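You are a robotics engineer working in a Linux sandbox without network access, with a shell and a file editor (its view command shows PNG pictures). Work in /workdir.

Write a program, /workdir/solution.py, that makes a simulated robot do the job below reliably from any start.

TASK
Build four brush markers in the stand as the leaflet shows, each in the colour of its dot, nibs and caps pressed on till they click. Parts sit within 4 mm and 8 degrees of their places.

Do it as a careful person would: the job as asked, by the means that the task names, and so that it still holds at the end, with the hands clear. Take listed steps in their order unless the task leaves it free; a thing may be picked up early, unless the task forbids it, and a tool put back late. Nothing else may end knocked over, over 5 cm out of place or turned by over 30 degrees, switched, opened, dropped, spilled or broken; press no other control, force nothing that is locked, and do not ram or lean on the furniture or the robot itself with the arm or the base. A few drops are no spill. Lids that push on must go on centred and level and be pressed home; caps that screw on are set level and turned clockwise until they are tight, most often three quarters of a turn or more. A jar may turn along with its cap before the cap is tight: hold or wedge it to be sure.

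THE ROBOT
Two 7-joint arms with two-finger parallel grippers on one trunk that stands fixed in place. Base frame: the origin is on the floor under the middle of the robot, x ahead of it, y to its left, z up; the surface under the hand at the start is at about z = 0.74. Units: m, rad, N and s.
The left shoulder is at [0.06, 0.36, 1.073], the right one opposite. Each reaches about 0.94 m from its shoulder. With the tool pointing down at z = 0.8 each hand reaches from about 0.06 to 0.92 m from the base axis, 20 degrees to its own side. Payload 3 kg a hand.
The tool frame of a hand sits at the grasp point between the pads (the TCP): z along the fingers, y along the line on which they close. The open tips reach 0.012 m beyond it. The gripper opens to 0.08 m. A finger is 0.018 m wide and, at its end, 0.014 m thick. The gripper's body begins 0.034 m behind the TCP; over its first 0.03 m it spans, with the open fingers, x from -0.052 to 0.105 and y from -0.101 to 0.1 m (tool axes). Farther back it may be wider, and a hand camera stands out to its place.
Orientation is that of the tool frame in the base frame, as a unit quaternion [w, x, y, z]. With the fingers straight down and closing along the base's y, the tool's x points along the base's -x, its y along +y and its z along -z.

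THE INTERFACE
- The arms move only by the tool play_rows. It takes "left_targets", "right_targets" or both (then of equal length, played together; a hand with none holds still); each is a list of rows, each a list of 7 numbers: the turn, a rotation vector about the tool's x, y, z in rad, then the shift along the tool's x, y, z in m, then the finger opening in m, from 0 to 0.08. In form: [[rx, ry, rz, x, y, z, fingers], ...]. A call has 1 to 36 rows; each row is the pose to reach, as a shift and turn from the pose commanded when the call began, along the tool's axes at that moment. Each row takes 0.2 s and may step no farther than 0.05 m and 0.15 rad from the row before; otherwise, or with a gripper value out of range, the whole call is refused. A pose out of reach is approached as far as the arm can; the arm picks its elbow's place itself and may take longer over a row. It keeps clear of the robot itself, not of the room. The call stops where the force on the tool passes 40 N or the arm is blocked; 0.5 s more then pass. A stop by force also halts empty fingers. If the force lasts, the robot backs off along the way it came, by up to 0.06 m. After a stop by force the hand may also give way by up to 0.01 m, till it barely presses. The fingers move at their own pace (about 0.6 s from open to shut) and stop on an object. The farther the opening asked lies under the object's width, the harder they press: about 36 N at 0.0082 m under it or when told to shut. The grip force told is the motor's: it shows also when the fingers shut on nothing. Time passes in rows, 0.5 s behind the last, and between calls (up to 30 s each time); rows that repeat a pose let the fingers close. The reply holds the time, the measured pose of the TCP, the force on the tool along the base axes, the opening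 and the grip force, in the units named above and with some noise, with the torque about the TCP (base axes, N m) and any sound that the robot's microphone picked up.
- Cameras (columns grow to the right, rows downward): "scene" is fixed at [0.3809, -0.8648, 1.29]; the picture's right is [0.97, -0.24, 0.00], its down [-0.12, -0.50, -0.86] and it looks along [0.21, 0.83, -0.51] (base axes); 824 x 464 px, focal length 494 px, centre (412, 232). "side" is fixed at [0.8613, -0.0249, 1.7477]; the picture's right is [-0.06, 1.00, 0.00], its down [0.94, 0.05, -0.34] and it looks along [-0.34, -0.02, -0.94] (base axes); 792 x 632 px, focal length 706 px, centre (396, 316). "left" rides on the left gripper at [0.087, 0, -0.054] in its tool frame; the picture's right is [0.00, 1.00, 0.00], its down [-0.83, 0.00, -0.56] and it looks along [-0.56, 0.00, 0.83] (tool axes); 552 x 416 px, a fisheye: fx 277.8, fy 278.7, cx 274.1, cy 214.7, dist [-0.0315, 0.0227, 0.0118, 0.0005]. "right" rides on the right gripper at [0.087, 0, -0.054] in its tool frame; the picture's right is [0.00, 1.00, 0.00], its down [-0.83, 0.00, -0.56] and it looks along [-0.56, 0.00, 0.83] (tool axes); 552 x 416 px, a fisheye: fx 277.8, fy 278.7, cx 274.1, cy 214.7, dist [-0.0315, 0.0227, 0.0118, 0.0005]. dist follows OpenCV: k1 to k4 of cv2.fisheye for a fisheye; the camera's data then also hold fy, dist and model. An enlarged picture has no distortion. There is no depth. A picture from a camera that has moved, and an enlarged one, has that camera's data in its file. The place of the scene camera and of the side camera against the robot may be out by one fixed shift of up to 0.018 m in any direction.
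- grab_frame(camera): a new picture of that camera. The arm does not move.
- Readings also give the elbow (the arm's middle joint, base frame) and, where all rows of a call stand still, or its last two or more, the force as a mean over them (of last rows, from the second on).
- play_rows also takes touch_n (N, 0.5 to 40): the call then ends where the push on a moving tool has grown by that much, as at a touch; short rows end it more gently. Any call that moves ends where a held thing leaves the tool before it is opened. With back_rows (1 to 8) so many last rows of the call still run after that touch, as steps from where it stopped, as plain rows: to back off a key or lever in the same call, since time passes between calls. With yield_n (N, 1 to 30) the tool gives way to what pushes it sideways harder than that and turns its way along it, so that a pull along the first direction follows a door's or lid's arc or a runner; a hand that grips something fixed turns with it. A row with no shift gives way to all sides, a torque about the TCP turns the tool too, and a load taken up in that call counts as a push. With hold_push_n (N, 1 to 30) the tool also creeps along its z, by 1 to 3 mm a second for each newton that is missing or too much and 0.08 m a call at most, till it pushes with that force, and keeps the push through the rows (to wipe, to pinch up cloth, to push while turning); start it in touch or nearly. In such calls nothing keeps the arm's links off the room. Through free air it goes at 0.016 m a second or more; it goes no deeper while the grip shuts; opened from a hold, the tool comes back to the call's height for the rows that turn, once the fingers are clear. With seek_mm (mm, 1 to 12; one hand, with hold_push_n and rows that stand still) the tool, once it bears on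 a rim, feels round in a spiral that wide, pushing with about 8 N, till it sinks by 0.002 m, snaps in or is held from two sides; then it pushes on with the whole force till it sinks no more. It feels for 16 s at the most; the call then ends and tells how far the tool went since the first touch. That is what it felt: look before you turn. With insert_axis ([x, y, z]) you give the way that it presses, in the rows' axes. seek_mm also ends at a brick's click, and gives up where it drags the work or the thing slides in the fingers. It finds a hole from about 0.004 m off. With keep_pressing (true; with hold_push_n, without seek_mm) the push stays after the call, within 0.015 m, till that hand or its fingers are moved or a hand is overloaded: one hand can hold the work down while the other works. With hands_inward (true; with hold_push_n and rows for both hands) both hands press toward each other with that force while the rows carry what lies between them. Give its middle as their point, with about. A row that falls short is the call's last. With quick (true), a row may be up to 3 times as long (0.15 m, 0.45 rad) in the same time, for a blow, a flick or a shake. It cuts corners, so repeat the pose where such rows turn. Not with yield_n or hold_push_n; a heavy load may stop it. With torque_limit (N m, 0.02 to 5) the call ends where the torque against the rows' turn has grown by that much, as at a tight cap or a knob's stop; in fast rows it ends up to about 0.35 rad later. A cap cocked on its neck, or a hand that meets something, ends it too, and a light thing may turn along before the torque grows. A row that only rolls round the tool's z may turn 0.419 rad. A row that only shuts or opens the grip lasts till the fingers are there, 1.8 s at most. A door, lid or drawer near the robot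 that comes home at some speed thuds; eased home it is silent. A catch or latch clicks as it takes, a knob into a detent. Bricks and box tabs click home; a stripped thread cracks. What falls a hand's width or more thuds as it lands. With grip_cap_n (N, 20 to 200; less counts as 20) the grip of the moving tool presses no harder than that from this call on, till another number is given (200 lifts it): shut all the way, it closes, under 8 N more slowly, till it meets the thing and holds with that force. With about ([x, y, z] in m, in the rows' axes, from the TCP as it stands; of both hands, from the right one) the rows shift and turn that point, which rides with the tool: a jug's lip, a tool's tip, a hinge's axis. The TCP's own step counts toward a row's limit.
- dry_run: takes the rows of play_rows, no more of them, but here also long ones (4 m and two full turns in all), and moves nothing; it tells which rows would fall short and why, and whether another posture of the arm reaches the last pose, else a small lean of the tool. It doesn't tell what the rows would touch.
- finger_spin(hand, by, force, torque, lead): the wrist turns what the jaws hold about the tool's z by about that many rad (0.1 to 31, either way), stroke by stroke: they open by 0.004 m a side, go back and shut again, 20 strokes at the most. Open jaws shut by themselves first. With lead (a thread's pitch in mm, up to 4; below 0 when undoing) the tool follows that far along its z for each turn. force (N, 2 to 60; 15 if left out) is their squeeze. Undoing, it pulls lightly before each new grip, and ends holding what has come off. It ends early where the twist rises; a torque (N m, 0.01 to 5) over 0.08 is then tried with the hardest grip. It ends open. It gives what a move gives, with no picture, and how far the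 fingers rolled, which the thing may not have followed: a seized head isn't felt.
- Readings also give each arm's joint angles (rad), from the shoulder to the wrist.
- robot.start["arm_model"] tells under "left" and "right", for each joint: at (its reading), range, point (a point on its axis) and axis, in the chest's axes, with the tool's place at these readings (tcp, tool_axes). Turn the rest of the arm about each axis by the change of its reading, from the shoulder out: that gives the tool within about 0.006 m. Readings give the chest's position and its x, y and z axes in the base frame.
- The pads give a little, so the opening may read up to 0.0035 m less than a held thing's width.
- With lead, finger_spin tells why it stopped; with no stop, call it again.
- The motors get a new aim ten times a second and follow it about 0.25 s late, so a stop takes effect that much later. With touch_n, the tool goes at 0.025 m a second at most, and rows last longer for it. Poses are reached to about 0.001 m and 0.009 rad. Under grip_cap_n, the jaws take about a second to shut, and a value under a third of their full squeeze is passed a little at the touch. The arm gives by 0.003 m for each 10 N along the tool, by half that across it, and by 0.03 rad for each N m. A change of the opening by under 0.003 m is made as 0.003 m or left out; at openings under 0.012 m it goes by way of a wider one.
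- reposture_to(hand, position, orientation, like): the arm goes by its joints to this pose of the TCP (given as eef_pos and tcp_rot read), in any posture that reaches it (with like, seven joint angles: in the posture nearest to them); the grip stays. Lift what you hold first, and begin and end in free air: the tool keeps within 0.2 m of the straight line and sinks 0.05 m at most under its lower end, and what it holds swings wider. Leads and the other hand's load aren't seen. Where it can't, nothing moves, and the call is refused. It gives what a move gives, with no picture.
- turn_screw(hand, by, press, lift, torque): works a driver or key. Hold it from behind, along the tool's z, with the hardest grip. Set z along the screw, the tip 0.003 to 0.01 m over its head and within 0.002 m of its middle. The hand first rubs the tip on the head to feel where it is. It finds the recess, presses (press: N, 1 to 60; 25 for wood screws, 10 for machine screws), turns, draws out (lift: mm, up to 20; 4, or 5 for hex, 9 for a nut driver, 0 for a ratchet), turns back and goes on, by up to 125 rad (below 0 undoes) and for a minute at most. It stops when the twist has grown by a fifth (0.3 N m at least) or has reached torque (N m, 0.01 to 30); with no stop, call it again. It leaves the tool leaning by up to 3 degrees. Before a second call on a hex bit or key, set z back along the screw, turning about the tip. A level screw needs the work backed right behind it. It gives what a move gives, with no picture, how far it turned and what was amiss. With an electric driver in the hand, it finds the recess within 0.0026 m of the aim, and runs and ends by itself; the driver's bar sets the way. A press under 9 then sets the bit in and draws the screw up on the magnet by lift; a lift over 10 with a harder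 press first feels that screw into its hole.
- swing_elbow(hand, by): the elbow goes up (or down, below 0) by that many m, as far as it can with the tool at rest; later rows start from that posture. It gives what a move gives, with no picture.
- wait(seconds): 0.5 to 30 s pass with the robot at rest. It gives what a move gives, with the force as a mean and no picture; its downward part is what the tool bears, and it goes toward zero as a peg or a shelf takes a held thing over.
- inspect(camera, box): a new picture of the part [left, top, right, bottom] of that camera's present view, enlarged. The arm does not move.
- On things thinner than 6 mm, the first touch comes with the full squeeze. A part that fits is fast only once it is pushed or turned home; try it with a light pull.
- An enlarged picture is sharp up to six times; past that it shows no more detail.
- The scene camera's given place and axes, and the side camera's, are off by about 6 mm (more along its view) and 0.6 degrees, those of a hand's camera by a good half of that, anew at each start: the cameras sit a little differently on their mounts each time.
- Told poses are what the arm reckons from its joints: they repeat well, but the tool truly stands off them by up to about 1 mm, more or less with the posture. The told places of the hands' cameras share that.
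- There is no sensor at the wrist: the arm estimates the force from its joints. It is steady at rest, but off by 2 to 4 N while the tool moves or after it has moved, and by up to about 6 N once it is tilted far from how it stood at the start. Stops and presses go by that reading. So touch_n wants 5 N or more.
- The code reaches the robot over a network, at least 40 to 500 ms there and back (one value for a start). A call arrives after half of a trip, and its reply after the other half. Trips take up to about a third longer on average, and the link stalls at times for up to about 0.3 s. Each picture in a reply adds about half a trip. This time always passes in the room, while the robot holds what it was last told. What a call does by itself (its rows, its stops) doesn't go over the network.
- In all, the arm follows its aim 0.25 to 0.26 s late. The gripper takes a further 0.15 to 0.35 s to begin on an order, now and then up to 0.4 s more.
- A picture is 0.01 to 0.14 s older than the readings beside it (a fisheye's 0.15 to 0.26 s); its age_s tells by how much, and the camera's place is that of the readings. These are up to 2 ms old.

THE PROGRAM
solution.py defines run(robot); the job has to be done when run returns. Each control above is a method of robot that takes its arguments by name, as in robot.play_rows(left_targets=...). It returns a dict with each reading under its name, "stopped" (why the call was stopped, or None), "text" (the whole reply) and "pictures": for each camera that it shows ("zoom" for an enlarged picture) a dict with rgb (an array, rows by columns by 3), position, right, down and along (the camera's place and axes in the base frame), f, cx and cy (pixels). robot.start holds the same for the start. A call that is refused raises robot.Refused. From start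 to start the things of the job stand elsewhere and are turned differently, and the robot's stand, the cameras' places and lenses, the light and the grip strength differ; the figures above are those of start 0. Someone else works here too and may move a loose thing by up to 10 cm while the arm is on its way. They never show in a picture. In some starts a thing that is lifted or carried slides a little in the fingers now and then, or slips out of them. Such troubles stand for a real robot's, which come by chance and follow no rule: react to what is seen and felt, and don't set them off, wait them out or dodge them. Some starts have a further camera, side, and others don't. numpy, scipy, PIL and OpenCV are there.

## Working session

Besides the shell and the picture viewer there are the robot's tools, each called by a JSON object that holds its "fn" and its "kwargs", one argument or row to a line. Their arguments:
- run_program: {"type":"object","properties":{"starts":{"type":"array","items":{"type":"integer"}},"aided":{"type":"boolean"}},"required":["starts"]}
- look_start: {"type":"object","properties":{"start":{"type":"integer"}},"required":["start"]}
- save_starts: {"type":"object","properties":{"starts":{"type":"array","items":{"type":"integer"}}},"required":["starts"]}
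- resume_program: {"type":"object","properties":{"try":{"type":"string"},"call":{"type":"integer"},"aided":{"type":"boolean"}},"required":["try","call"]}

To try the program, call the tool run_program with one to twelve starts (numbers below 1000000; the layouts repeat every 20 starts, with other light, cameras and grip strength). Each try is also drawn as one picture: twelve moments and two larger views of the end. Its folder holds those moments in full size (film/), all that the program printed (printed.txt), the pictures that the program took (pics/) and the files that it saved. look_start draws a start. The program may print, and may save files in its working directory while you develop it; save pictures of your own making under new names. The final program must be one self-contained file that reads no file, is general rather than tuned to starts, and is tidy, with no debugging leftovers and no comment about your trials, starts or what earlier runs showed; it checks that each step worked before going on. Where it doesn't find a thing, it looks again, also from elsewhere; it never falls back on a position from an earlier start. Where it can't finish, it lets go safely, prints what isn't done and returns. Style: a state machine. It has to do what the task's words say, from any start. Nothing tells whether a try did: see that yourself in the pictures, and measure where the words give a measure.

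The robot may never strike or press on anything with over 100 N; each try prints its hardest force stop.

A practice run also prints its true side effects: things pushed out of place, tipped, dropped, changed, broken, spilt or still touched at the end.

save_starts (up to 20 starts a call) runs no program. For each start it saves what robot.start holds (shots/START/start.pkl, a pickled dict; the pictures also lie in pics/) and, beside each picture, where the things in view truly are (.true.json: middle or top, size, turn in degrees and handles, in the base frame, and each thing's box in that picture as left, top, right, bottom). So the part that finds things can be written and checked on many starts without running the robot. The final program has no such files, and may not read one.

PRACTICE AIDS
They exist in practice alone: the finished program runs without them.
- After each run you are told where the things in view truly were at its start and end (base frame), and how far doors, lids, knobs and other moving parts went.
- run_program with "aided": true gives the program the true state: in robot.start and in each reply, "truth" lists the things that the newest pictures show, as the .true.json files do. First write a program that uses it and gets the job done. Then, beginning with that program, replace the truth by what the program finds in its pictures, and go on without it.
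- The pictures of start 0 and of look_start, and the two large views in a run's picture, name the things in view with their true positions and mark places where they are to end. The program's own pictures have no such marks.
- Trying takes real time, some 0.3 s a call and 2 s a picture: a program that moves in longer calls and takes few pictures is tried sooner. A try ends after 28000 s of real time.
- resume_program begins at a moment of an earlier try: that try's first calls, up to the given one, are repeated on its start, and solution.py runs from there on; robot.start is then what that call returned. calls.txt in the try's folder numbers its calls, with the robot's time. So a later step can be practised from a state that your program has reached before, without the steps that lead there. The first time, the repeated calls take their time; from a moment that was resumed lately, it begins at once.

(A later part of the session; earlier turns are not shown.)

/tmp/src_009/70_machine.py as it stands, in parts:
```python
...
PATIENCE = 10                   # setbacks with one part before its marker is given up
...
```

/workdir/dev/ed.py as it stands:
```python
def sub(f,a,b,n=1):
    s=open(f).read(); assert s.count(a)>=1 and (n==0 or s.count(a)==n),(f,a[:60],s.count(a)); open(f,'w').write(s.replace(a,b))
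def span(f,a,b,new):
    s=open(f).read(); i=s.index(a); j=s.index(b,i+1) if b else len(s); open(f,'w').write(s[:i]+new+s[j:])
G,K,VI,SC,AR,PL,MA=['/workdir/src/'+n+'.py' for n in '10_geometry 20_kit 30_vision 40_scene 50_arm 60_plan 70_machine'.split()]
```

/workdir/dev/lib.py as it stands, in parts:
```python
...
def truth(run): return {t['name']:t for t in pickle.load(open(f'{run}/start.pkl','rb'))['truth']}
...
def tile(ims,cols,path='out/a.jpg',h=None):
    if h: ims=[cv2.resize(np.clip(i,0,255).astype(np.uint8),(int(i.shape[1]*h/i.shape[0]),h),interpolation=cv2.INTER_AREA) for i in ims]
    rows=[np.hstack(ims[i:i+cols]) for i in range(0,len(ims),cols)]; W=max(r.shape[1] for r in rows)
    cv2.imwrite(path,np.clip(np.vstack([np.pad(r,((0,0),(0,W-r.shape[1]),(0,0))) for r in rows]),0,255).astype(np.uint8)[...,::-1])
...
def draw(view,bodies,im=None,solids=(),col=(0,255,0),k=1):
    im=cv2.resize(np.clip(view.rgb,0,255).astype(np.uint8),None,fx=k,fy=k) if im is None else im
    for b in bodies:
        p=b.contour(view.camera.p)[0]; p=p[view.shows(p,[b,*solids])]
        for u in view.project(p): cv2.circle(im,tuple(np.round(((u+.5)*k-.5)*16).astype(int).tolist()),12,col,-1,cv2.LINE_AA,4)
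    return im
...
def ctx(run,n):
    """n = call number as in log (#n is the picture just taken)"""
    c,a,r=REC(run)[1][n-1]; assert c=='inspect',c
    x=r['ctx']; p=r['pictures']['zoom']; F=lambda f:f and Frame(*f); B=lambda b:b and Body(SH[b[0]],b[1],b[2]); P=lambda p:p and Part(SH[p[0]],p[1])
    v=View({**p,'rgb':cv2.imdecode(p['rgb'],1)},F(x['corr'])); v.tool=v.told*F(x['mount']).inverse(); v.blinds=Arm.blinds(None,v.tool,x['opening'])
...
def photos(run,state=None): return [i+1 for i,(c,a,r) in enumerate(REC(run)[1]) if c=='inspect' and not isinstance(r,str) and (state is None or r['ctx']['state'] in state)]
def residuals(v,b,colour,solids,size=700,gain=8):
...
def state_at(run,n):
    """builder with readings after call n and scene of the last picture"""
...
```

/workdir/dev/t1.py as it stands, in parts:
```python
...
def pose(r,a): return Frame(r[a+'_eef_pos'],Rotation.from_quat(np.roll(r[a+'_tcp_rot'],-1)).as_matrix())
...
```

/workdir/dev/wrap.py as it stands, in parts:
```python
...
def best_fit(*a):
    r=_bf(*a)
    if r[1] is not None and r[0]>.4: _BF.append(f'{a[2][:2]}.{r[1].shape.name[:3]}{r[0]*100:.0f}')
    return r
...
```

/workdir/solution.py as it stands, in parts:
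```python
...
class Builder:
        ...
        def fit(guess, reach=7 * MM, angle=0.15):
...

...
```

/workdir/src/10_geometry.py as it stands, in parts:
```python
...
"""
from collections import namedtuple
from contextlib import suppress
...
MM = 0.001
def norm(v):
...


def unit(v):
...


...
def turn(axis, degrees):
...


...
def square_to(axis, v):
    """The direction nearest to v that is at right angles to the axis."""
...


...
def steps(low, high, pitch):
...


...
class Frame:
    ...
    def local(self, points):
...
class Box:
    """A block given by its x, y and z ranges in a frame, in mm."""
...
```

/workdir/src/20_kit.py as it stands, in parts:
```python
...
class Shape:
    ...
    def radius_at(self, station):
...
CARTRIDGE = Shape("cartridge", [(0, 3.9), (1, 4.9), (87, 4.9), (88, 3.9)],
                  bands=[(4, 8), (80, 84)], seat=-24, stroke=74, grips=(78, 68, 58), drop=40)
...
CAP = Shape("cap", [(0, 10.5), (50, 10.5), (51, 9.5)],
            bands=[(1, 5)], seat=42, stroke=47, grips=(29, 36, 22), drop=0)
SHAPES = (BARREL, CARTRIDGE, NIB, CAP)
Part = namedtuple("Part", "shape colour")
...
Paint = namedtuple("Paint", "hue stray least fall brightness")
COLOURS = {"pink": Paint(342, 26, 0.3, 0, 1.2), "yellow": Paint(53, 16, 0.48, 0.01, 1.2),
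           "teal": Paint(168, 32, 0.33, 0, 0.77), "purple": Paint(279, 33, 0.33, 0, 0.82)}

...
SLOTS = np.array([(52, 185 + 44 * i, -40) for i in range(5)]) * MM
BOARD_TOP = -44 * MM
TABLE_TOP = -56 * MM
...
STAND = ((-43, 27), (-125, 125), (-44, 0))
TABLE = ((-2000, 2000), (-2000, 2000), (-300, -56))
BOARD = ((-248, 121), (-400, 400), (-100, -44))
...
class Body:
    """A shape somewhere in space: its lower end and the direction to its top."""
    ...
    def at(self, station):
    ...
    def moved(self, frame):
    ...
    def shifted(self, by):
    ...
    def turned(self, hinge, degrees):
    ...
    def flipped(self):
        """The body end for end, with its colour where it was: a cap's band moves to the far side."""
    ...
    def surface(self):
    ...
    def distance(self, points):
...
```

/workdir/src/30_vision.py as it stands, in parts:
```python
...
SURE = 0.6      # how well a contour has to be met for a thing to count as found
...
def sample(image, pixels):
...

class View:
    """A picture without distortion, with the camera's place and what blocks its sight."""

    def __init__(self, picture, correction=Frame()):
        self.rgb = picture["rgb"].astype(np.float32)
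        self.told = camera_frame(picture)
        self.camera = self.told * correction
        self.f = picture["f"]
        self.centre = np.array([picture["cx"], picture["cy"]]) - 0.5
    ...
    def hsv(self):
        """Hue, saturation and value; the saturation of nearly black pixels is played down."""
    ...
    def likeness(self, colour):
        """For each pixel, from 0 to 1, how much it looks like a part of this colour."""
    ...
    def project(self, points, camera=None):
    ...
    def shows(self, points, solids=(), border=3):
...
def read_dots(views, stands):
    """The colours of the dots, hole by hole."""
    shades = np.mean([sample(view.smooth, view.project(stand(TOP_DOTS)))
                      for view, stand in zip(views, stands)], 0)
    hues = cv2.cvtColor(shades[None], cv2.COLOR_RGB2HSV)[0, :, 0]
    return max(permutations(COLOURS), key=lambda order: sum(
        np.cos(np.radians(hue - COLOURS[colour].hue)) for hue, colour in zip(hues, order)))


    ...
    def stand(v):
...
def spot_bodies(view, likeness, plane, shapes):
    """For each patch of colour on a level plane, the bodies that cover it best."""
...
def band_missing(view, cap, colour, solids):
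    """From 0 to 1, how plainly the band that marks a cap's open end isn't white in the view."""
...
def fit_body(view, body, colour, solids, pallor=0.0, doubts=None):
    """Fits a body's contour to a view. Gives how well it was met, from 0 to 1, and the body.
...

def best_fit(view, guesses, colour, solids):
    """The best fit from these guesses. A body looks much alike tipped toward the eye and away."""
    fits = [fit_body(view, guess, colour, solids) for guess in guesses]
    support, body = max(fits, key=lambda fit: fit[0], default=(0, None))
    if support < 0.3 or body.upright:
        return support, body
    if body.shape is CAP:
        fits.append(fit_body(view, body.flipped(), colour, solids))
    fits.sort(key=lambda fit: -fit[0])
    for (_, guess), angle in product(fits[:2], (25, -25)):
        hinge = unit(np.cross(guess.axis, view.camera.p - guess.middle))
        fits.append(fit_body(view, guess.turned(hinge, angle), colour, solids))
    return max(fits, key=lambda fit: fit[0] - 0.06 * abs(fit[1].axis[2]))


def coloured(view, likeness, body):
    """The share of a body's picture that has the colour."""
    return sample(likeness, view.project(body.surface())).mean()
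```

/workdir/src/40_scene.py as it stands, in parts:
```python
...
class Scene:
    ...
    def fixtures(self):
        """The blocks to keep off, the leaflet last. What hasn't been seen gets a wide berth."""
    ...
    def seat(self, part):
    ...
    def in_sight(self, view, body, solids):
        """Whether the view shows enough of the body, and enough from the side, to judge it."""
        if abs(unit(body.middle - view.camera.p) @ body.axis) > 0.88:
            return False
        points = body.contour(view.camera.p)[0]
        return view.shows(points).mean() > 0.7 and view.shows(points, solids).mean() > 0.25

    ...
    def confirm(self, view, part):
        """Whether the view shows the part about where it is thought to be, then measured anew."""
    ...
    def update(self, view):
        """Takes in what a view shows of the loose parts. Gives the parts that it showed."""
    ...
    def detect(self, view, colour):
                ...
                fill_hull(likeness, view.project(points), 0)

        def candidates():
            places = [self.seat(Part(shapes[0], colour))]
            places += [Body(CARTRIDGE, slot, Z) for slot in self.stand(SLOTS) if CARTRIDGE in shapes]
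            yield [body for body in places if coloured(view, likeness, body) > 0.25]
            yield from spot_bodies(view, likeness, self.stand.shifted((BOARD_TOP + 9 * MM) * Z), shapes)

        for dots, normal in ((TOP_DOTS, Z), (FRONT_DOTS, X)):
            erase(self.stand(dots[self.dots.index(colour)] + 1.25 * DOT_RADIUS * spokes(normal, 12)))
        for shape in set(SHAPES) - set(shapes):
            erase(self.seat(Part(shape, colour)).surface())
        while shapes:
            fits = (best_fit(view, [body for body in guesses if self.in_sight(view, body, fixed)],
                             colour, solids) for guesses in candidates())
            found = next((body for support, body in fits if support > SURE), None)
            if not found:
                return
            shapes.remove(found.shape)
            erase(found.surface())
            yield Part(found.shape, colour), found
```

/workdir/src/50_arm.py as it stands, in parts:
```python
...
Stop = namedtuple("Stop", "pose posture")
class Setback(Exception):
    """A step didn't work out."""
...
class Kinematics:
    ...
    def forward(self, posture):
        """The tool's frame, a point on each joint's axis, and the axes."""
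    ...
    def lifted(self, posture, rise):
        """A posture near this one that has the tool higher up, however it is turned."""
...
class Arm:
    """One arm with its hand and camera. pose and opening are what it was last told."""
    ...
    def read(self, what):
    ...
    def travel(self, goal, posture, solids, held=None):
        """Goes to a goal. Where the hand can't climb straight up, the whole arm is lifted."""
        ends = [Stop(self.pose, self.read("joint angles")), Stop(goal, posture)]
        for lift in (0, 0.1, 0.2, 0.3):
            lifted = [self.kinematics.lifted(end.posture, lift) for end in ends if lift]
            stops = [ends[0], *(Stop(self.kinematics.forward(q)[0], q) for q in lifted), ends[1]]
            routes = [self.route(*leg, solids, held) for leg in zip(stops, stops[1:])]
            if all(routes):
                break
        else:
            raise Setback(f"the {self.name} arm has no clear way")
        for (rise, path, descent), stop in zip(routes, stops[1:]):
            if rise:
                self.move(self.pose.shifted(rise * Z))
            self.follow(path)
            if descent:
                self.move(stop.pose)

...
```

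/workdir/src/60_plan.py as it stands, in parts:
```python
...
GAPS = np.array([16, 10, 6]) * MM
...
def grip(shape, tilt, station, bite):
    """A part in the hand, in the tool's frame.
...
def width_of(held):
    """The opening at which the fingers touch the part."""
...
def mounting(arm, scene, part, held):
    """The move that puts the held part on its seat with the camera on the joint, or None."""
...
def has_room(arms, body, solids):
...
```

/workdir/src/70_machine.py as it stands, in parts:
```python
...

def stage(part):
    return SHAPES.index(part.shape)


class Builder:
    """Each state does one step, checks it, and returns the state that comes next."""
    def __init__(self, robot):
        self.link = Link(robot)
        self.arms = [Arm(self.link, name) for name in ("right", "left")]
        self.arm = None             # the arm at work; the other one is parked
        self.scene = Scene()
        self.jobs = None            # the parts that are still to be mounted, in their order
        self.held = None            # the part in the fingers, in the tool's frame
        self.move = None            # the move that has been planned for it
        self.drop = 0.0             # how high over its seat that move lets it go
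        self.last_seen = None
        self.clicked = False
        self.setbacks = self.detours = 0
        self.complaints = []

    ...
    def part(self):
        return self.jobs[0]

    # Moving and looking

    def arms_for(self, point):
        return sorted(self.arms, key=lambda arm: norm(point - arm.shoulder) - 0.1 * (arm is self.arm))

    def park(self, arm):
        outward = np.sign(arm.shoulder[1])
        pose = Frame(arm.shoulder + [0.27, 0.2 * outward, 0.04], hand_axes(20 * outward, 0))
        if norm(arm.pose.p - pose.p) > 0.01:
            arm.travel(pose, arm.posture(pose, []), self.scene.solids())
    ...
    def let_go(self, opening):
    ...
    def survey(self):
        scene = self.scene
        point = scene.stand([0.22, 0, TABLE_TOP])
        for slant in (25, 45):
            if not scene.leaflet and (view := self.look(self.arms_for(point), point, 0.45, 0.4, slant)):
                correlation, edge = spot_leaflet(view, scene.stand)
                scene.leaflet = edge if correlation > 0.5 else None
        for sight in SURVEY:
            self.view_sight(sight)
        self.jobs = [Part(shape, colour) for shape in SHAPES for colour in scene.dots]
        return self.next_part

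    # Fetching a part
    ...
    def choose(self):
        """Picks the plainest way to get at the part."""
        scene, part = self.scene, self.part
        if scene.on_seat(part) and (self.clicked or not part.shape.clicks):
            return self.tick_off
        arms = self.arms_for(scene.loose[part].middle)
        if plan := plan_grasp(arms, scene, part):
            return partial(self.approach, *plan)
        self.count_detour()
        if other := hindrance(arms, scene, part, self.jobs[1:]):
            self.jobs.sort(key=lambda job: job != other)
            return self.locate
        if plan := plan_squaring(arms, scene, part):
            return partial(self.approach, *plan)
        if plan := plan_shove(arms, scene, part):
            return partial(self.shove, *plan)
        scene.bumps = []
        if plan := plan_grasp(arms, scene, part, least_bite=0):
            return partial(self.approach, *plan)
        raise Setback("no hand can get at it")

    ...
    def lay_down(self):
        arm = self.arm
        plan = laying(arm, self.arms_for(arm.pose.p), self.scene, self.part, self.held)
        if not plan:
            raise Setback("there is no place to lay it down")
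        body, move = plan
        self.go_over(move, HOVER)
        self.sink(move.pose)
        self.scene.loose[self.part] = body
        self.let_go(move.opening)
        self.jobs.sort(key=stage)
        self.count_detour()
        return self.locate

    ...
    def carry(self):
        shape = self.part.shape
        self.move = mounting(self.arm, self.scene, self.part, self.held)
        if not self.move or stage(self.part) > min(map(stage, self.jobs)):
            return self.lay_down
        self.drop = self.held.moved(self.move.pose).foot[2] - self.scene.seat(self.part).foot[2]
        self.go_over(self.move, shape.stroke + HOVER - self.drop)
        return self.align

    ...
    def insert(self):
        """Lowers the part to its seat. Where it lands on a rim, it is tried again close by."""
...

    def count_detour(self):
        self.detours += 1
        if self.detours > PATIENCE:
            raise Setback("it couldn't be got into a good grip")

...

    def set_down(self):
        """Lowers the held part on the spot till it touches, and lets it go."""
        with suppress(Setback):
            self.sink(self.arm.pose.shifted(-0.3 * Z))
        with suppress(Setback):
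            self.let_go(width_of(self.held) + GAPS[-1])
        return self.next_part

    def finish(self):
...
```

```bash
cd /workdir; python3 - <<'E'
exec(open('dev/ed.py').read())
span(AR,'        ends = [Stop(','            routes =','''        first = self.read("joint angles")
        for lift in (0, 0.1, 0.2, 0.3):
            arch = [self.kinematics.lifted(q, lift) for q in np.linspace(first, posture, 3) if lift]
            stops = [Stop(self.pose, first), *(Stop(self.kinematics.forward(q)[0], q) for q in arch),
                     Stop(goal, posture)]
''')
sub(K,'''TABLE = ((''','''MARKERS = ((-20, 20), (-107, 107), (0, 105))
TABLE = ((''')
sub(G,'from collections import namedtuple','from collections import Counter, namedtuple')
sub(MA,'''def stage(part):
    return SHAPES.index(part.shape)


''','')
sub(MA,'''        self.setbacks = self.detours = 0
        self.complaints''','''        self.troubles = Counter()
        self.complaints''')
sub(MA,'''        self.setbacks = self.detours = 0
''','')
sub(MA,'''        return self.jobs[0]
''','''        return self.jobs[0]

    @property
    def early(self):
        """Whether the part is only to be put aside for now, because its turn comes later."""
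        return self.part in self.jobs[1:]

    @property
    def setbacks(self):
        return self.troubles["setback", self.part, self.early]
''')
sub(MA,'''        self.jobs = [Part(shape, colour) for shape in SHAPES for colour in scene.dots]
        return self.next_part
''','''        return self.list_jobs

    def list_jobs(self):
        """The leaflet's order, after putting aside what standing markers would shut in."""
        scene = self.scene
        parts = [Part(shape, colour) for shape in SHAPES for colour in scene.dots]
        solids = [*scene.fixtures(), Box(scene.stand, *MARKERS)]
        self.jobs = [part for part in parts if part.shape.clicks and part in scene.loose
                     and not has_room(self.arms, scene.loose[part], solids)] + parts
        return self.next_part
''')
sub(MA,'''            self.jobs.sort(key=lambda job: job != other)
            return self.locate''','''            self.jobs.insert(0, other)
            return self.next_part''')
sub(MA,'''        self.jobs.sort(key=stage)
''','''        if self.early:
            return self.put_off
''')
sub(MA,'''        self.move = mounting(self.arm, self.scene, self.part, self.held)
        if not self.move or stage(self.part) > min(map(stage, self.jobs)):''','''        self.move = mounting(self.arm, self.scene, self.part, self.held)
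        if self.early or not self.move:''')
span(MA,'    def count_detour(','    def set_down(','''    def count(self, trouble):
        key = (trouble, self.part, self.early) if self.jobs else trouble
        self.troubles[key] += 1
        return self.troubles[key]

    def count_detour(self):
        if self.count("detour") > PATIENCE:
            raise Setback("it couldn't be got into a good grip")

    def recover(self, setback):
        count = self.count("setback")
        if not self.jobs:
            self.complaints = [str(setback)] * (count > 2)
            return self.finish if self.complaints else self.find_stand
        if self.held and self.arm.read("opening") < 4 * MM:
            self.last_seen, self.held = self.arm.pose.p, None
        if count > PATIENCE + 2 * bool(self.held):
            return partial(self.give_up, setback)
        if self.held:
            return self.carry if count % 3 and count < PATIENCE else self.lay_down
        return self.locate

    def put_off(self):
        """Leaves the part till its turn."""
        part = self.part
        while self.jobs.count(part) > 1:
            self.jobs.remove(part)
        return self.next_part

    def give_up(self, reason):
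        """Leaves out the rest of this part's marker."""
        if self.held:
            self.set_down()
        if self.early:
            return self.put_off
        shape, colour = self.part
        self.complaints.append(f"the {colour} {shape.name}: {reason}")
        self.jobs = [part for part in self.jobs if part.colour != colour]
        return self.next_part

''')
sub(MA,'''            self.let_go(width_of(self.held) + GAPS[-1])
        return self.next_part
''','''            self.let_go(width_of(self.held) + GAPS[-1])
''')
sub(MA,'self.jobs = None            #','self.jobs = []              #')
E
cat > dev/r1.py <<'E'
exec(open('dev/lib.py').read())
Arm.move=lambda s,g,**k:setattr(s,'pose',g); Arm.follow=lambda s,p:print('  follow',len(p),s.kinematics.forward(p[-1])[0].p)
for R,n in (('015_start24',503),('014_start2',353)):
    b=state_at(R,n-(R[:3]=='015')); a=b.arm; p=b.part; b.scene.loose.pop(p); held=grip(CAP,50,.029,.009)
    mv=mounting(a,b.scene,p,held); t=time.time(); a.travel(mv.pose.shifted(.087*Z),mv.posture,b.scene.solids(),held); print(time.time()-t)
E
python3 dev/r1.py
cat > dev/d1.py <<'E'
# re-run blind detection on recorded pictures; compare with truth
exec(open('dev/lib.py').read())
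from multiprocessing import Pool
def one(R):
    o=[]; E=[]
    for n in photos(R,sys.argv[2].split(',')):
        v,s,p,h=ctx(R,n)
        if v.state=='survey' and not s.leaflet: continue
        seen=s.update(v)
        if v.state=='locate' and p not in seen: o.append(f'#{n} miss {p.colour[:2]}.{p.shape.name[:3]}'+'(conf)'*int(s.confirm(v,p)))
        for k,b in seen.items():
            t=next((t for m,t in v.truth.items() if k.colour in m and k.shape.name in m),None)
            e=norm(b.middle-t['centre'])*1e3 if t else 99; E.append(min(e,10))
            if e>3.5: o.append(f'#{n} {k.colour[:2]}.{k.shape.name[:3]} {e:.0f}')
    return f'{R} n{len(E)} {np.mean(E):.2f} '+'; '.join(o[:12])
with Pool(2) as P:
    for l in P.imap(one,[r[5:] for r in sorted(glob.glob(f'runs/{sys.argv[1]}*')) if os.path.exists(r+'/rec.pkl')]): print(l)
E
time python3 dev/d1.py '01[45]' locate,survey
```

```text
  follow 12 [ 0.3884 -0.343   0.9015]
  follow 51 [ 0.3499 -0.3626  0.8644]
  follow 52 [ 0.4908 -0.0528  1.1537]
  follow 14 [ 0.4923 -0.0511  0.954 ]
1.6262562274932861
  follow 7 [ 0.3611 -0.3429  0.8787]
  follow 45 [ 0.3261 -0.3298  0.8124]
  follow 50 [ 0.4923 -0.0683  1.1133]
  follow 9 [ 0.493  -0.0671  0.9538]
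0.8500525951385498
014_start0 n67 1.40 #41 pi.nib 4
014_start1 n70 1.65 #32 te.nib 5; #37 pu.nib 5; #41 te.nib 21; #124 pi.nib 420
014_start10 n60 1.33 #148 pi.car 87; #148 pi.nib 260; #410 miss te.cap(conf)
014_start2 n59 1.18 #32 pi.nib 336; #315 pu.cap 5
014_start7 n62 1.41 #41 pi.nib 16; #291 pu.cap 5
014_start9 n53 2.06 #39 te.nib 451; #152 pi.car 88; #152 pi.nib 624; #268 miss te.nib; #396 miss te.cap(conf); #402 miss te.cap(conf); #412 miss te.cap(conf); #417 miss te.cap(conf); #427 miss te.cap(conf); #432 miss te.cap(conf); #441 miss te.cap(conf); #447 miss te.cap(conf)
015_start24 n60 1.48 #26 pi.nib 20; #39 pu.cap 6; #287 ye.cap 6
015_start26 n56 1.21 #39 te.nib 5
015_start34 n65 1.93 #24 ye.car 4; #24 pu.car 4; #30 pi.cap 9; #32 te.car 48; #132 ye.car 4; #153 miss te.car; #180 ye.car 4; #525 miss pi.cap(conf); #534 miss pi.cap; #543 miss pi.cap(conf); #548 miss pi.cap(conf); #554 miss pi.cap(conf)
015_start36 n59 1.69 #32 pi.cap 6; #32 ye.bar 4; #32 te.nib 5
015_start37 n65 2.29 #26 pi.car 4; #26 ye.car 4; #26 pu.car 4; #32 pi.nib 4; #35 pi.cap 9; #35 pu.nib 4; #41 te.nib 7; #146 pi.car 87; #268 te.nib 5
015_start38 n65 1.40 #32 pu.nib 6; #32 pu.cap 7; #37 pu.nib 4
real	2m56.910s
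user	5m38.269s
sys	0m6.885s
```

```bash
cd /workdir; cat > dev/d2.py <<'E'
exec(open('dev/lib.py').read())
ims=[]; _bf=best_fit
def best_fit(*a):
    r=_bf(*a)
    if r[0]>.4: print(f'{a[2][:2]}.{r[1].shape.name[:3]}{r[0]*100:.0f}',end=' ')
    return r
for a in sys.argv[1:]:
    R,n=a.split('#'); R=R.replace('_','_start'); v,s,p,h=ctx(R,int(n)); print('\n',a,end=' '); seen=s.update(v); im=draw(v,seen.values())
    for k,b in seen.items(): cv2.putText(im,k.colour[:2]+'.'+k.shape.name[:3],tuple(v.project(b.middle).astype(int).tolist()),0,.6,(255,0,0),2)
    ims.append(im)
tile(ims,4,h=400)
E
python3 dev/d2.py 014_1#124 014_10#148 014_2#32 014_9#39 015_34#32 015_37#146 014_9#396 015_34#534
```

```text
 014_1#124 pi.car87 pi.nib75 ye.car92 pu.car68 
 014_10#148 pi.car100 pi.nib62 ye.car91 pu.car83 
 014_2#32 pi.nib68 ye.bar86 ye.cap97 
 014_9#39 te.nib60 pu.nib91 
 015_34#32 pi.nib53 ye.bar93 te.cap96 te.car68 
 015_37#146 pi.car85 ye.car93 pu.car86 
 014_9#396 te.cap57 
 015_34#534 pi.cap53 
```

View /workdir/out/a.jpg

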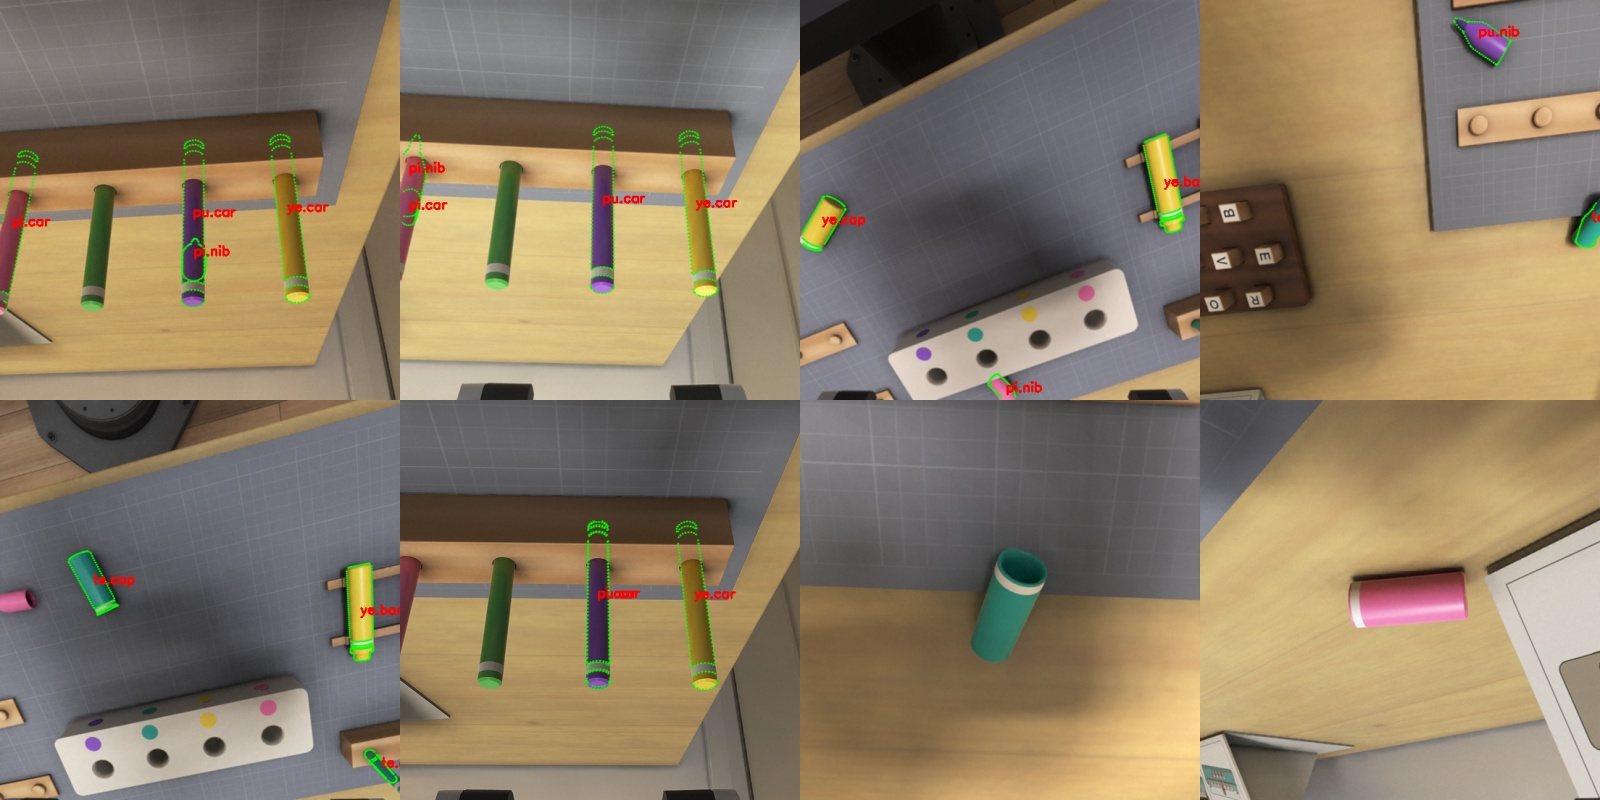

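```bash
cd /workdir; python3 - <<'E'
exec(open('dev/lib.py').read())
from collections import defaultdict
H=defaultdict(list)
for R in sorted(glob.glob('runs/01[45]_*')):
    R=R[5:]
    for n in photos(R,['locate','approach','align']):
        v,s,p,h=ctx(R,n)
        if not h and p not in s.loose: continue
        q,b=fit_body(v,h.moved(v.tool) if h else s.loose[p],p.colour,s.solids(p))
        if q<.65: continue
        e=square_to(b.axis,v.camera.p-b.middle); rad=np.array([turn(b.axis,a)@e for a in range(-70,71,10)])*b.shape.radius
        P=np.vstack([b.at(st*b.shape.length)+rad for st in (.35,.4,.45)]); P=P[v.shows(P)]
        if len(P)<5: continue
        hu=(sample(v.hsv[0],np.round(v.project(P)))-COLOURS[p.colour].hue+180)%360-180+COLOURS[p.colour].hue
        H[p.colour,'up' if b.upright else 'ly'].append(np.quantile(hu,[.1,.5,.9]))
for k,h in sorted(H.items()): print(k,len(h),np.min(h,0).round(),np.median(h,0).round(),np.max(h,0).round())
E
```

```text
('pink', 'ly') 96 [321. 326. 332.] [339. 341. 345.] [350. 351. 370.]
('pink', 'up') 108 [328. 331. 333.] [341. 345. 352.] [350. 358. 371.]
('purple', 'ly') 83 [259. 263. 264.] [273. 275. 281.] [288. 293. 308.]
('purple', 'up') 114 [258. 263. 265.] [275. 280. 298.] [298. 322. 369.]
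('teal', 'ly') 148 [ 63. 150. 158.] [158. 166. 168.] [173. 175. 177.]
('teal', 'up') 103 [ 43. 125. 160.] [146. 165. 169.] [175. 178. 182.]
('yellow', 'ly') 101 [37. 41. 42.] [42. 45. 47.] [49. 60. 60.]
('yellow', 'up') 111 [34. 36. 38.] [40. 43. 44.] [50. 51. 53.]
```

```bash
cd /workdir; python3 - <<'E'
exec(open('dev/ed.py').read())
sub(VI,'''def coloured(''','''def hue_of(view, body, solids):
    """A body's hue where it is best lit: its shaded sides take on the colour of the table."""
    stations = steps(MM, body.shape.length - MM, MM)
    points = body.at(stations[body.shape.radius_at(stations) > 3 * MM])
    shades = sample(view.smooth, view.project(points))
    weights = np.ptp(shades, axis=1) ** 4 * view.shows(points, solids) + 1
    return hues(np.average(shades, 0, weights))[0]


def coloured(''')
sub(VI,'''class View:''','''def hues(shades):
    return cv2.cvtColor(np.float32(shades).reshape(1, -1, 3), cv2.COLOR_RGB2HSV)[0, :, 0]


class View:''')
sub(VI,'''    hues = cv2.cvtColor(shades[None], cv2.COLOR_RGB2HSV)[0, :, 0]
''','')
sub(VI,'zip(hues, order)','zip(hues(shades), order)')
E
python3 - <<'E'
exec(open('/workdir/dev/lib.py').read())
from collections import defaultdict
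H=defaultdict(list)
for R in sorted(glob.glob('runs/01[45]_*')):
    R=R[5:]
    for n in photos(R,['locate','approach']):
        v,s,p,h=ctx(R,n)
        if p not in s.loose: continue
        q,b=fit_body(v,s.loose[p],p.colour,s.solids(p))
        if q>.65: H[p.colour,p.shape.name[:3]].append((hue_of(v,b,s.solids(p))-20)%360+20)
        g=Body(CARTRIDGE,s.stand(SLOTS[2]),Z)
        if p.shape is CARTRIDGE and v.shows(g.surface()).all(): H['green',''].append(hue_of(v,g,s.fixtures()))
for k,h in sorted(H.items()): print(k,len(h),np.quantile(h,[0,.1,.5,.9,1]).round())
E
```

```text
('green', '') 49 [ 37.  77. 104. 114. 119.]
('pink', 'bar') 24 [329. 333. 341. 346. 348.]
('pink', 'cap') 34 [331. 334. 339. 348. 350.]
('pink', 'car') 24 [334. 336. 343. 348. 350.]
('pink', 'nib') 38 [324. 334. 340. 347. 350.]
('purple', 'bar') 24 [262. 267. 274. 286. 288.]
('purple', 'cap') 31 [261. 269. 274. 285. 295.]
('purple', 'car') 24 [264. 269. 276. 287. 314.]
('purple', 'nib') 28 [269. 271. 273. 285. 290.]
('teal', 'bar') 24 [160. 163. 167. 174. 174.]
('teal', 'cap') 64 [158. 160. 163. 172. 176.]
('teal', 'car') 24 [159. 163. 170. 174. 176.]
('teal', 'nib') 60 [160. 164. 168. 173. 174.]
('yellow', 'bar') 24 [41. 44. 46. 49. 54.]
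('yellow', 'cap') 45 [43. 44. 47. 49. 58.]
('yellow', 'car') 24 [39. 42. 44. 48. 51.]
('yellow', 'nib') 32 [42. 44. 47. 50. 51.]
```

```bash
cd /workdir; python3 - <<'E'
exec(open('dev/ed.py').read())
sub(K,'Paint(342, 26,','Paint(345, 26,'); sub(K,'Paint(279, 33,','Paint(282, 37,')
span(SC,'        def candidates():','        for dots, normal in','''        def lowered(body):
            """A guess made at the board's level, followed down to the table where it lies there."""
            ray = body.middle - view.camera.p
            low = body.shifted(ray * (BOARD_TOP - TABLE_TOP) / abs(ray[2]))
            return low if Box(self.stand, *BOARD).distance(low.surface()).min() > -2 * MM else body

        def candidates():
            places = [self.seat(Part(shapes[0], colour))]
            if CARTRIDGE in shapes:
                places += [Body(CARTRIDGE, slot, Z) for slot in self.stand(SLOTS)]
            yield [body for body in places
                   if coloured(view, likeness, body) > 0.25 and has_hue(view, body, colour, fixed)]
            plane = self.stand.shifted((BOARD_TOP + 9 * MM) * Z)
            for guesses in spot_bodies(view, likeness, plane, shapes):
                yield map(lowered, guesses)

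        def convincing(support, body):
            """A part that has been seen elsewhere needs more support."""
            if support < SURE or not has_hue(view, body, colour, fixed):
                return False
            known = self.loose.get(Part(body.shape, colour), body)
            return support > 0.76 or norm(known.middle - body.middle) < 0.02

''')
sub(SC,'found = next((body for support, body in fits if support > SURE), None)','found = next((body for support, body in fits if convincing(support, body)), None)')
span(VI,'def hue_of(','def coloured(','''def has_hue(view, body, colour, solids):
    """Judges a body's hue where it is best lit: its shaded sides take on that of the table."""
    stations = steps(MM, body.shape.length - MM, MM)
    points = body.at(stations[body.shape.radius_at(stations) > 3 * MM])
    shades = sample(view.smooth, view.project(points))
    weights = np.ptp(shades, axis=1) ** 4 * view.shows(points, solids) + 1
    paint = COLOURS[colour]
    return abs((hues(np.average(shades, 0, weights))[0] - paint.hue + 180) % 360 - 180) < paint.stray


''')
span(VI,'def best_fit(','def has_hue(','''def best_fit(view, guesses, colour, solids):
    """The best fit from these guesses. A body looks much alike tipped toward the eye and away."""
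    def add(guesses):
        fits.extend([fit_body(view, guess, colour, solids) for guess in guesses])
        fits.sort(key=lambda fit: 0.06 * abs(fit[1].axis[2]) * (not fit[1].upright) - fit[0])

    fits = []
    add(guesses)
    if fits and fits[0][0] > 0.3 and not fits[0][1].upright:
        add(body.turned(unit(np.cross(body.axis, view.camera.p - body.middle)), angle)
            for _, body in fits[:2] for angle in (25, -25))
        add([fits[0][1], fits[0][1].flipped()])
    return fits[0] if fits else (0, None)


''')
E
python3 dev/d2.py 014_1#124 014_10#148 014_2#32 014_9#39 015_34#32 015_37#146 014_9#396 015_34#534 | tr '\n' ' '; python3 dev/d1.py '01[45]' locate,survey
```

```text
  014_1#124 pi.car87 pi.nib58 ye.car92 pu.car77   014_10#148 pi.car100 pi.nib69 ye.car91 pu.car86   014_2#32 pi.nib68 ye.bar88 ye.cap97   014_9#39 te.nib62 pu.nib91   015_34#32 pi.nib53 ye.bar94 te.cap96 te.car68   015_37#146 pi.car77 ye.car93 pu.car87   014_9#396 te.cap57   015_34#534 pi.cap89 014_start0 n67 1.39 #41 pi.nib 4
014_start1 n69 1.59 #28 pi.nib 334; #32 te.nib 6; #37 pu.nib 5; #238 te.cap 5
014_start10 n60 1.18 #148 pi.car 87; #410 miss te.cap(conf)
014_start2 n59 1.26 #32 pi.nib 336; #312 pu.cap 5; #315 pu.cap 5
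014_start7 n61 1.44 #32 pu.cap 8; #41 pi.nib 16
014_start9 n51 1.75 #152 pi.car 88; #268 miss te.nib; #396 miss te.cap(conf); #402 miss te.cap(conf); #407 miss te.cap(conf); #412 miss te.cap(conf); #417 miss te.cap(conf); #422 miss te.cap(conf); #427 miss te.cap(conf); #432 miss te.cap(conf); #441 miss te.cap(conf); #447 miss te.cap(conf)
015_start24 n60 1.57 #26 pi.nib 20; #30 te.cap 8; #287 ye.cap 6; #458 ye.cap 4
015_start26 n56 1.42 #36 te.nib 4; #39 te.nib 4; #334 ye.cap 21
015_start34 n72 1.72 #24 ye.car 4; #24 pu.car 4; #30 pi.cap 6; #132 ye.car 4; #153 miss te.car; #180 ye.car 4; #569 pi.cap 5
015_start36 n59 1.77 #32 pi.cap 16; #32 ye.bar 4; #32 te.nib 5
015_start37 n65 2.29 #26 pi.car 4; #26 ye.car 4; #26 pu.car 4; #32 pi.nib 4; #35 pi.cap 9; #35 pu.nib 4; #41 pi.nib 15; #41 te.nib 7; #268 te.nib 4
015_start38 n65 1.57 #32 pu.nib 7; #32 pu.cap 17; #382 ye.cap 6; #465 ye.cap 5
```

```bash
cd /workdir; python3 - <<'E'
exec(open('dev/ed.py').read())
sub(SC,'''            if support < SURE or not has_hue(view, body, colour, fixed):
''','''            if support < SURE or not (has_hue(view, body, colour, fixed)
                                      and self.in_sight(view, body, fixed)):
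''')
sub(SC,'view.shows(points).mean() > 0.7 and','view.shows(points).mean() > 0.85 and')
E
python3 dev/d2.py 015_26#334 015_36#32 015_38#32 015_37#41 014_1#28 015_24#26 015_38#382 015_37#35 | tr '\n' ' '
```

```text
  015_26#334 pi.nib96   015_36#32 ye.bar93 te.cap98 te.nib80   015_38#32 ye.bar90 pu.nib91   015_37#41 ye.cap91 te.nib85   014_1#28 pi.nib61 ye.nib44   015_24#26 pi.bar96 pi.nib42 ye.bar91 ye.nib47 te.bar92 pu.car71 pu.bar93   015_38#382 te.cap98   015_37#35 pi.nib79 ye.cap99 ye.nib82 pu.cap90 pu.nib72 
```

View /workdir/out/a.jpg

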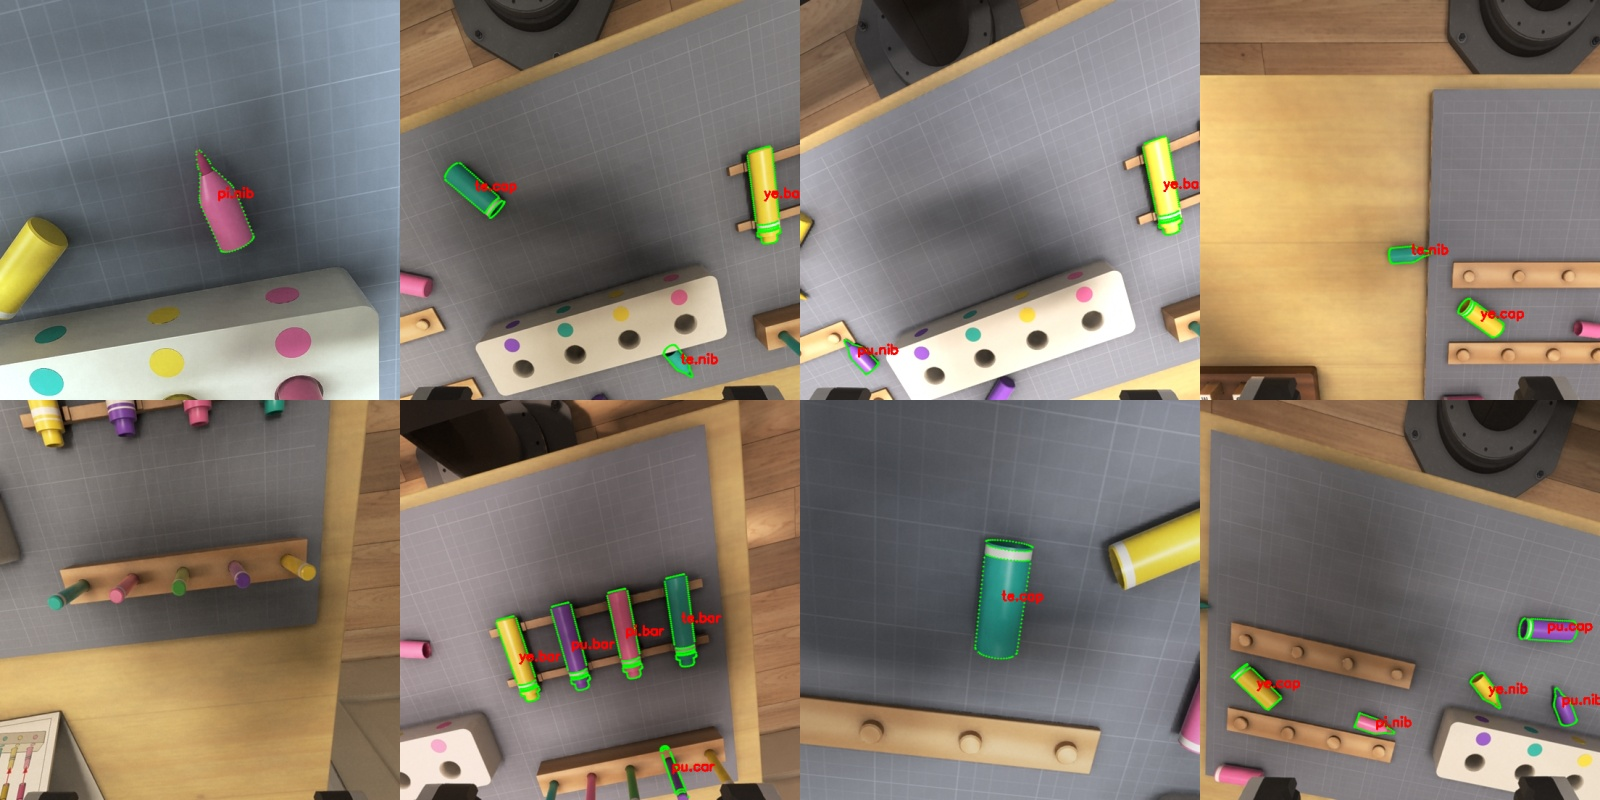

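```bash
cd /workdir; cat > dev/d3.py <<'E'
# replay the survey; list what is missing or off at its end
exec(open('dev/lib.py').read())
from multiprocessing import Pool
def one(R):
    sc=None; T={}
    for n in photos(R,['survey']):
        v,s,p,h=ctx(R,n); T.update(v.truth)
        if not s.leaflet: continue
        sc=sc or s; sc.stand=s.stand; sc.update(v)
    o=[]
    for k in [Part(a,b) for a in SHAPES for b in COLOURS]:
        t=next((t for m,t in T.items() if k.colour in m and k.shape.name in m),None)
        e=norm(sc.loose[k].middle-t['centre'])*1e3 if k in sc.loose and t else 999
        if e>5: o.append(f'{k.colour[:2]}.{k.shape.name[:3]} {e:.0f} {t and sc.stand.local(t["centre"])[:2].round(2)}')
    return f'{R} '+'; '.join(o)
with Pool(2) as P:
    for l in P.imap(one,[r[5:] for r in sorted(glob.glob(f'runs/{sys.argv[1]}*')) if os.path.exists(r+'/rec.pkl')]): print(l)
E
python3 dev/d3.py '01[45]'
```

```text
014_start0 
014_start1 
014_start10 
014_start2 
014_start7 
014_start9 te.cap 999 [ 0.13 -0.24]
015_start24 
015_start26 
015_start34 
015_start36 te.car 999 [0.05 0.18]
015_start37 te.nib 7 [-0.09 -0.42]
015_start38 
```

```bash
cd /workdir; python3 - <<'E'
exec(open('dev/lib.py').read())
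_fb=fit_body; O=[]
def fit_body(*a):
    r=_fb(*a)
    if a[2]=='teal': O.append(f'{r[1].shape.name[:3]} z{a[1].axis[2]:.1f}>{r[1].axis[2]:.1f} {r[0]*100:.0f} e{norm(a[1].middle-t)*1e3:.0f}>{norm(r[1].middle-t)*1e3:.0f}')
    return r
for R,ns,nm in (('014_start9',[396]+photos('014_start9',['survey'])[1:],'teal marker cap'),('015_start36',photos('015_start36',['survey'])[1:2],'teal ink cartridge')):
  for n in ns:
    v,s,p,h=ctx(R,n)
    if nm not in v.truth: continue
    t=np.array(v.truth[nm]['centre']); O.clear(); s.update(v); print(n,v.project(t).round(),unit(t-v.camera.p).round(2),' | '.join(o for o in O if int(o.split('>')[-1])<40))
E
```

```text
396 [285. 293.] [ 0.27  0.02 -0.96] cap z0.0>-0.0 22 e2>4 | cap z0.0>0.1 37 e2>2 | cap z0.5>0.4 57 e2>3 | cap z-0.4>-0.4 22 e2>3 | cap z0.4>0.4 46 e4>5 | cap z-0.4>-0.4 54 e4>3 | cap z0.4>0.3 55 e3>3 | cap z-0.4>-0.4 51 e7>4
24 [-267.  335.] [ 0.41 -0.87 -0.28] 
26 [-191.  639.] [ 0.41 -0.79 -0.46] 
28 [-369.  412.] [ 0.09 -0.86 -0.51] 
30 [-41. 417.] [ 0.24 -0.69 -0.68] 
32 [111. 644.] [ 0.55 -0.57 -0.61] 
35 [206. 580.] [ 0.69 -0.09 -0.72] 
37 [217. 328.] [ 0.19 -0.12 -0.97] nib z0.0>-0.0 36 e1>2 | nib z0.0>0.0 36 e5>3 | cap z0.0>0.0 48 e2>2 | cap z0.0>0.1 58 e2>5 | cap z0.5>0.5 59 e5>3 | cap z-0.4>-0.4 49 e5>2 | cap z0.4>0.4 57 e2>1 | cap z-0.4>-0.4 39 e2>2 | cap z0.1>0.1 58 e5>5 | cap z-0.1>-0.0 45 e1>1
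39 [549. 306.] [ 0.16  0.52 -0.84] 
41 [540. 553.] [ 0.64  0.4  -0.66] 
24 [123. 280.] [ 0.73 -0.42 -0.53] 
```

```bash
cd /workdir; python3 - <<'E'
exec(open('dev/lib.py').read())
ims=[]; R='014_start9'
for n in (396,37):
    v,s,p,h=ctx(R,n); b=ctx(R,396)[1].loose[Part(CAP,'teal')]; q,g=fit_body(v,b,'teal',s.fixtures()); print(q,g.axis,g.middle,band_missing(v,g,'teal',s.fixtures()))
    ims.append(residuals(v,g,'teal',s.fixtures(),400))
    for G in spot_bodies(v,v.likeness('teal'),s.stand.shifted((BOARD_TOP+9*MM)*Z),[CAP]): print([x.axis.round(2) for x in G])
v,s,p,h=ctx('015_start36',24); b=Body(CARTRIDGE,s.stand(SLOTS[0]),Z); print(coloured(v,v.likeness('teal'),b),has_hue(v,b,'teal',s.fixtures()),fit_body(v,b,'teal',s.fixtures())[0]); ims.append(v.rgb)
tile(ims,3,h=400)
E
```

```text
0.9257274420065151 [ 0.8423 -0.2493 -0.4778] [ 0.7243 -0.3248  0.7605] 0.0
[array([ 0.94, -0.35,  0.  ]), array([-0.94,  0.35,  0.  ])]
0.9159264777112274 [ 0.8364 -0.2391 -0.4931] [ 0.7244 -0.3236  0.7606] 0.0
[array([-0.98,  0.18,  0.  ]), array([ 0.98, -0.18,  0.  ])]
0.31980813 False 0.7663967638421051
```

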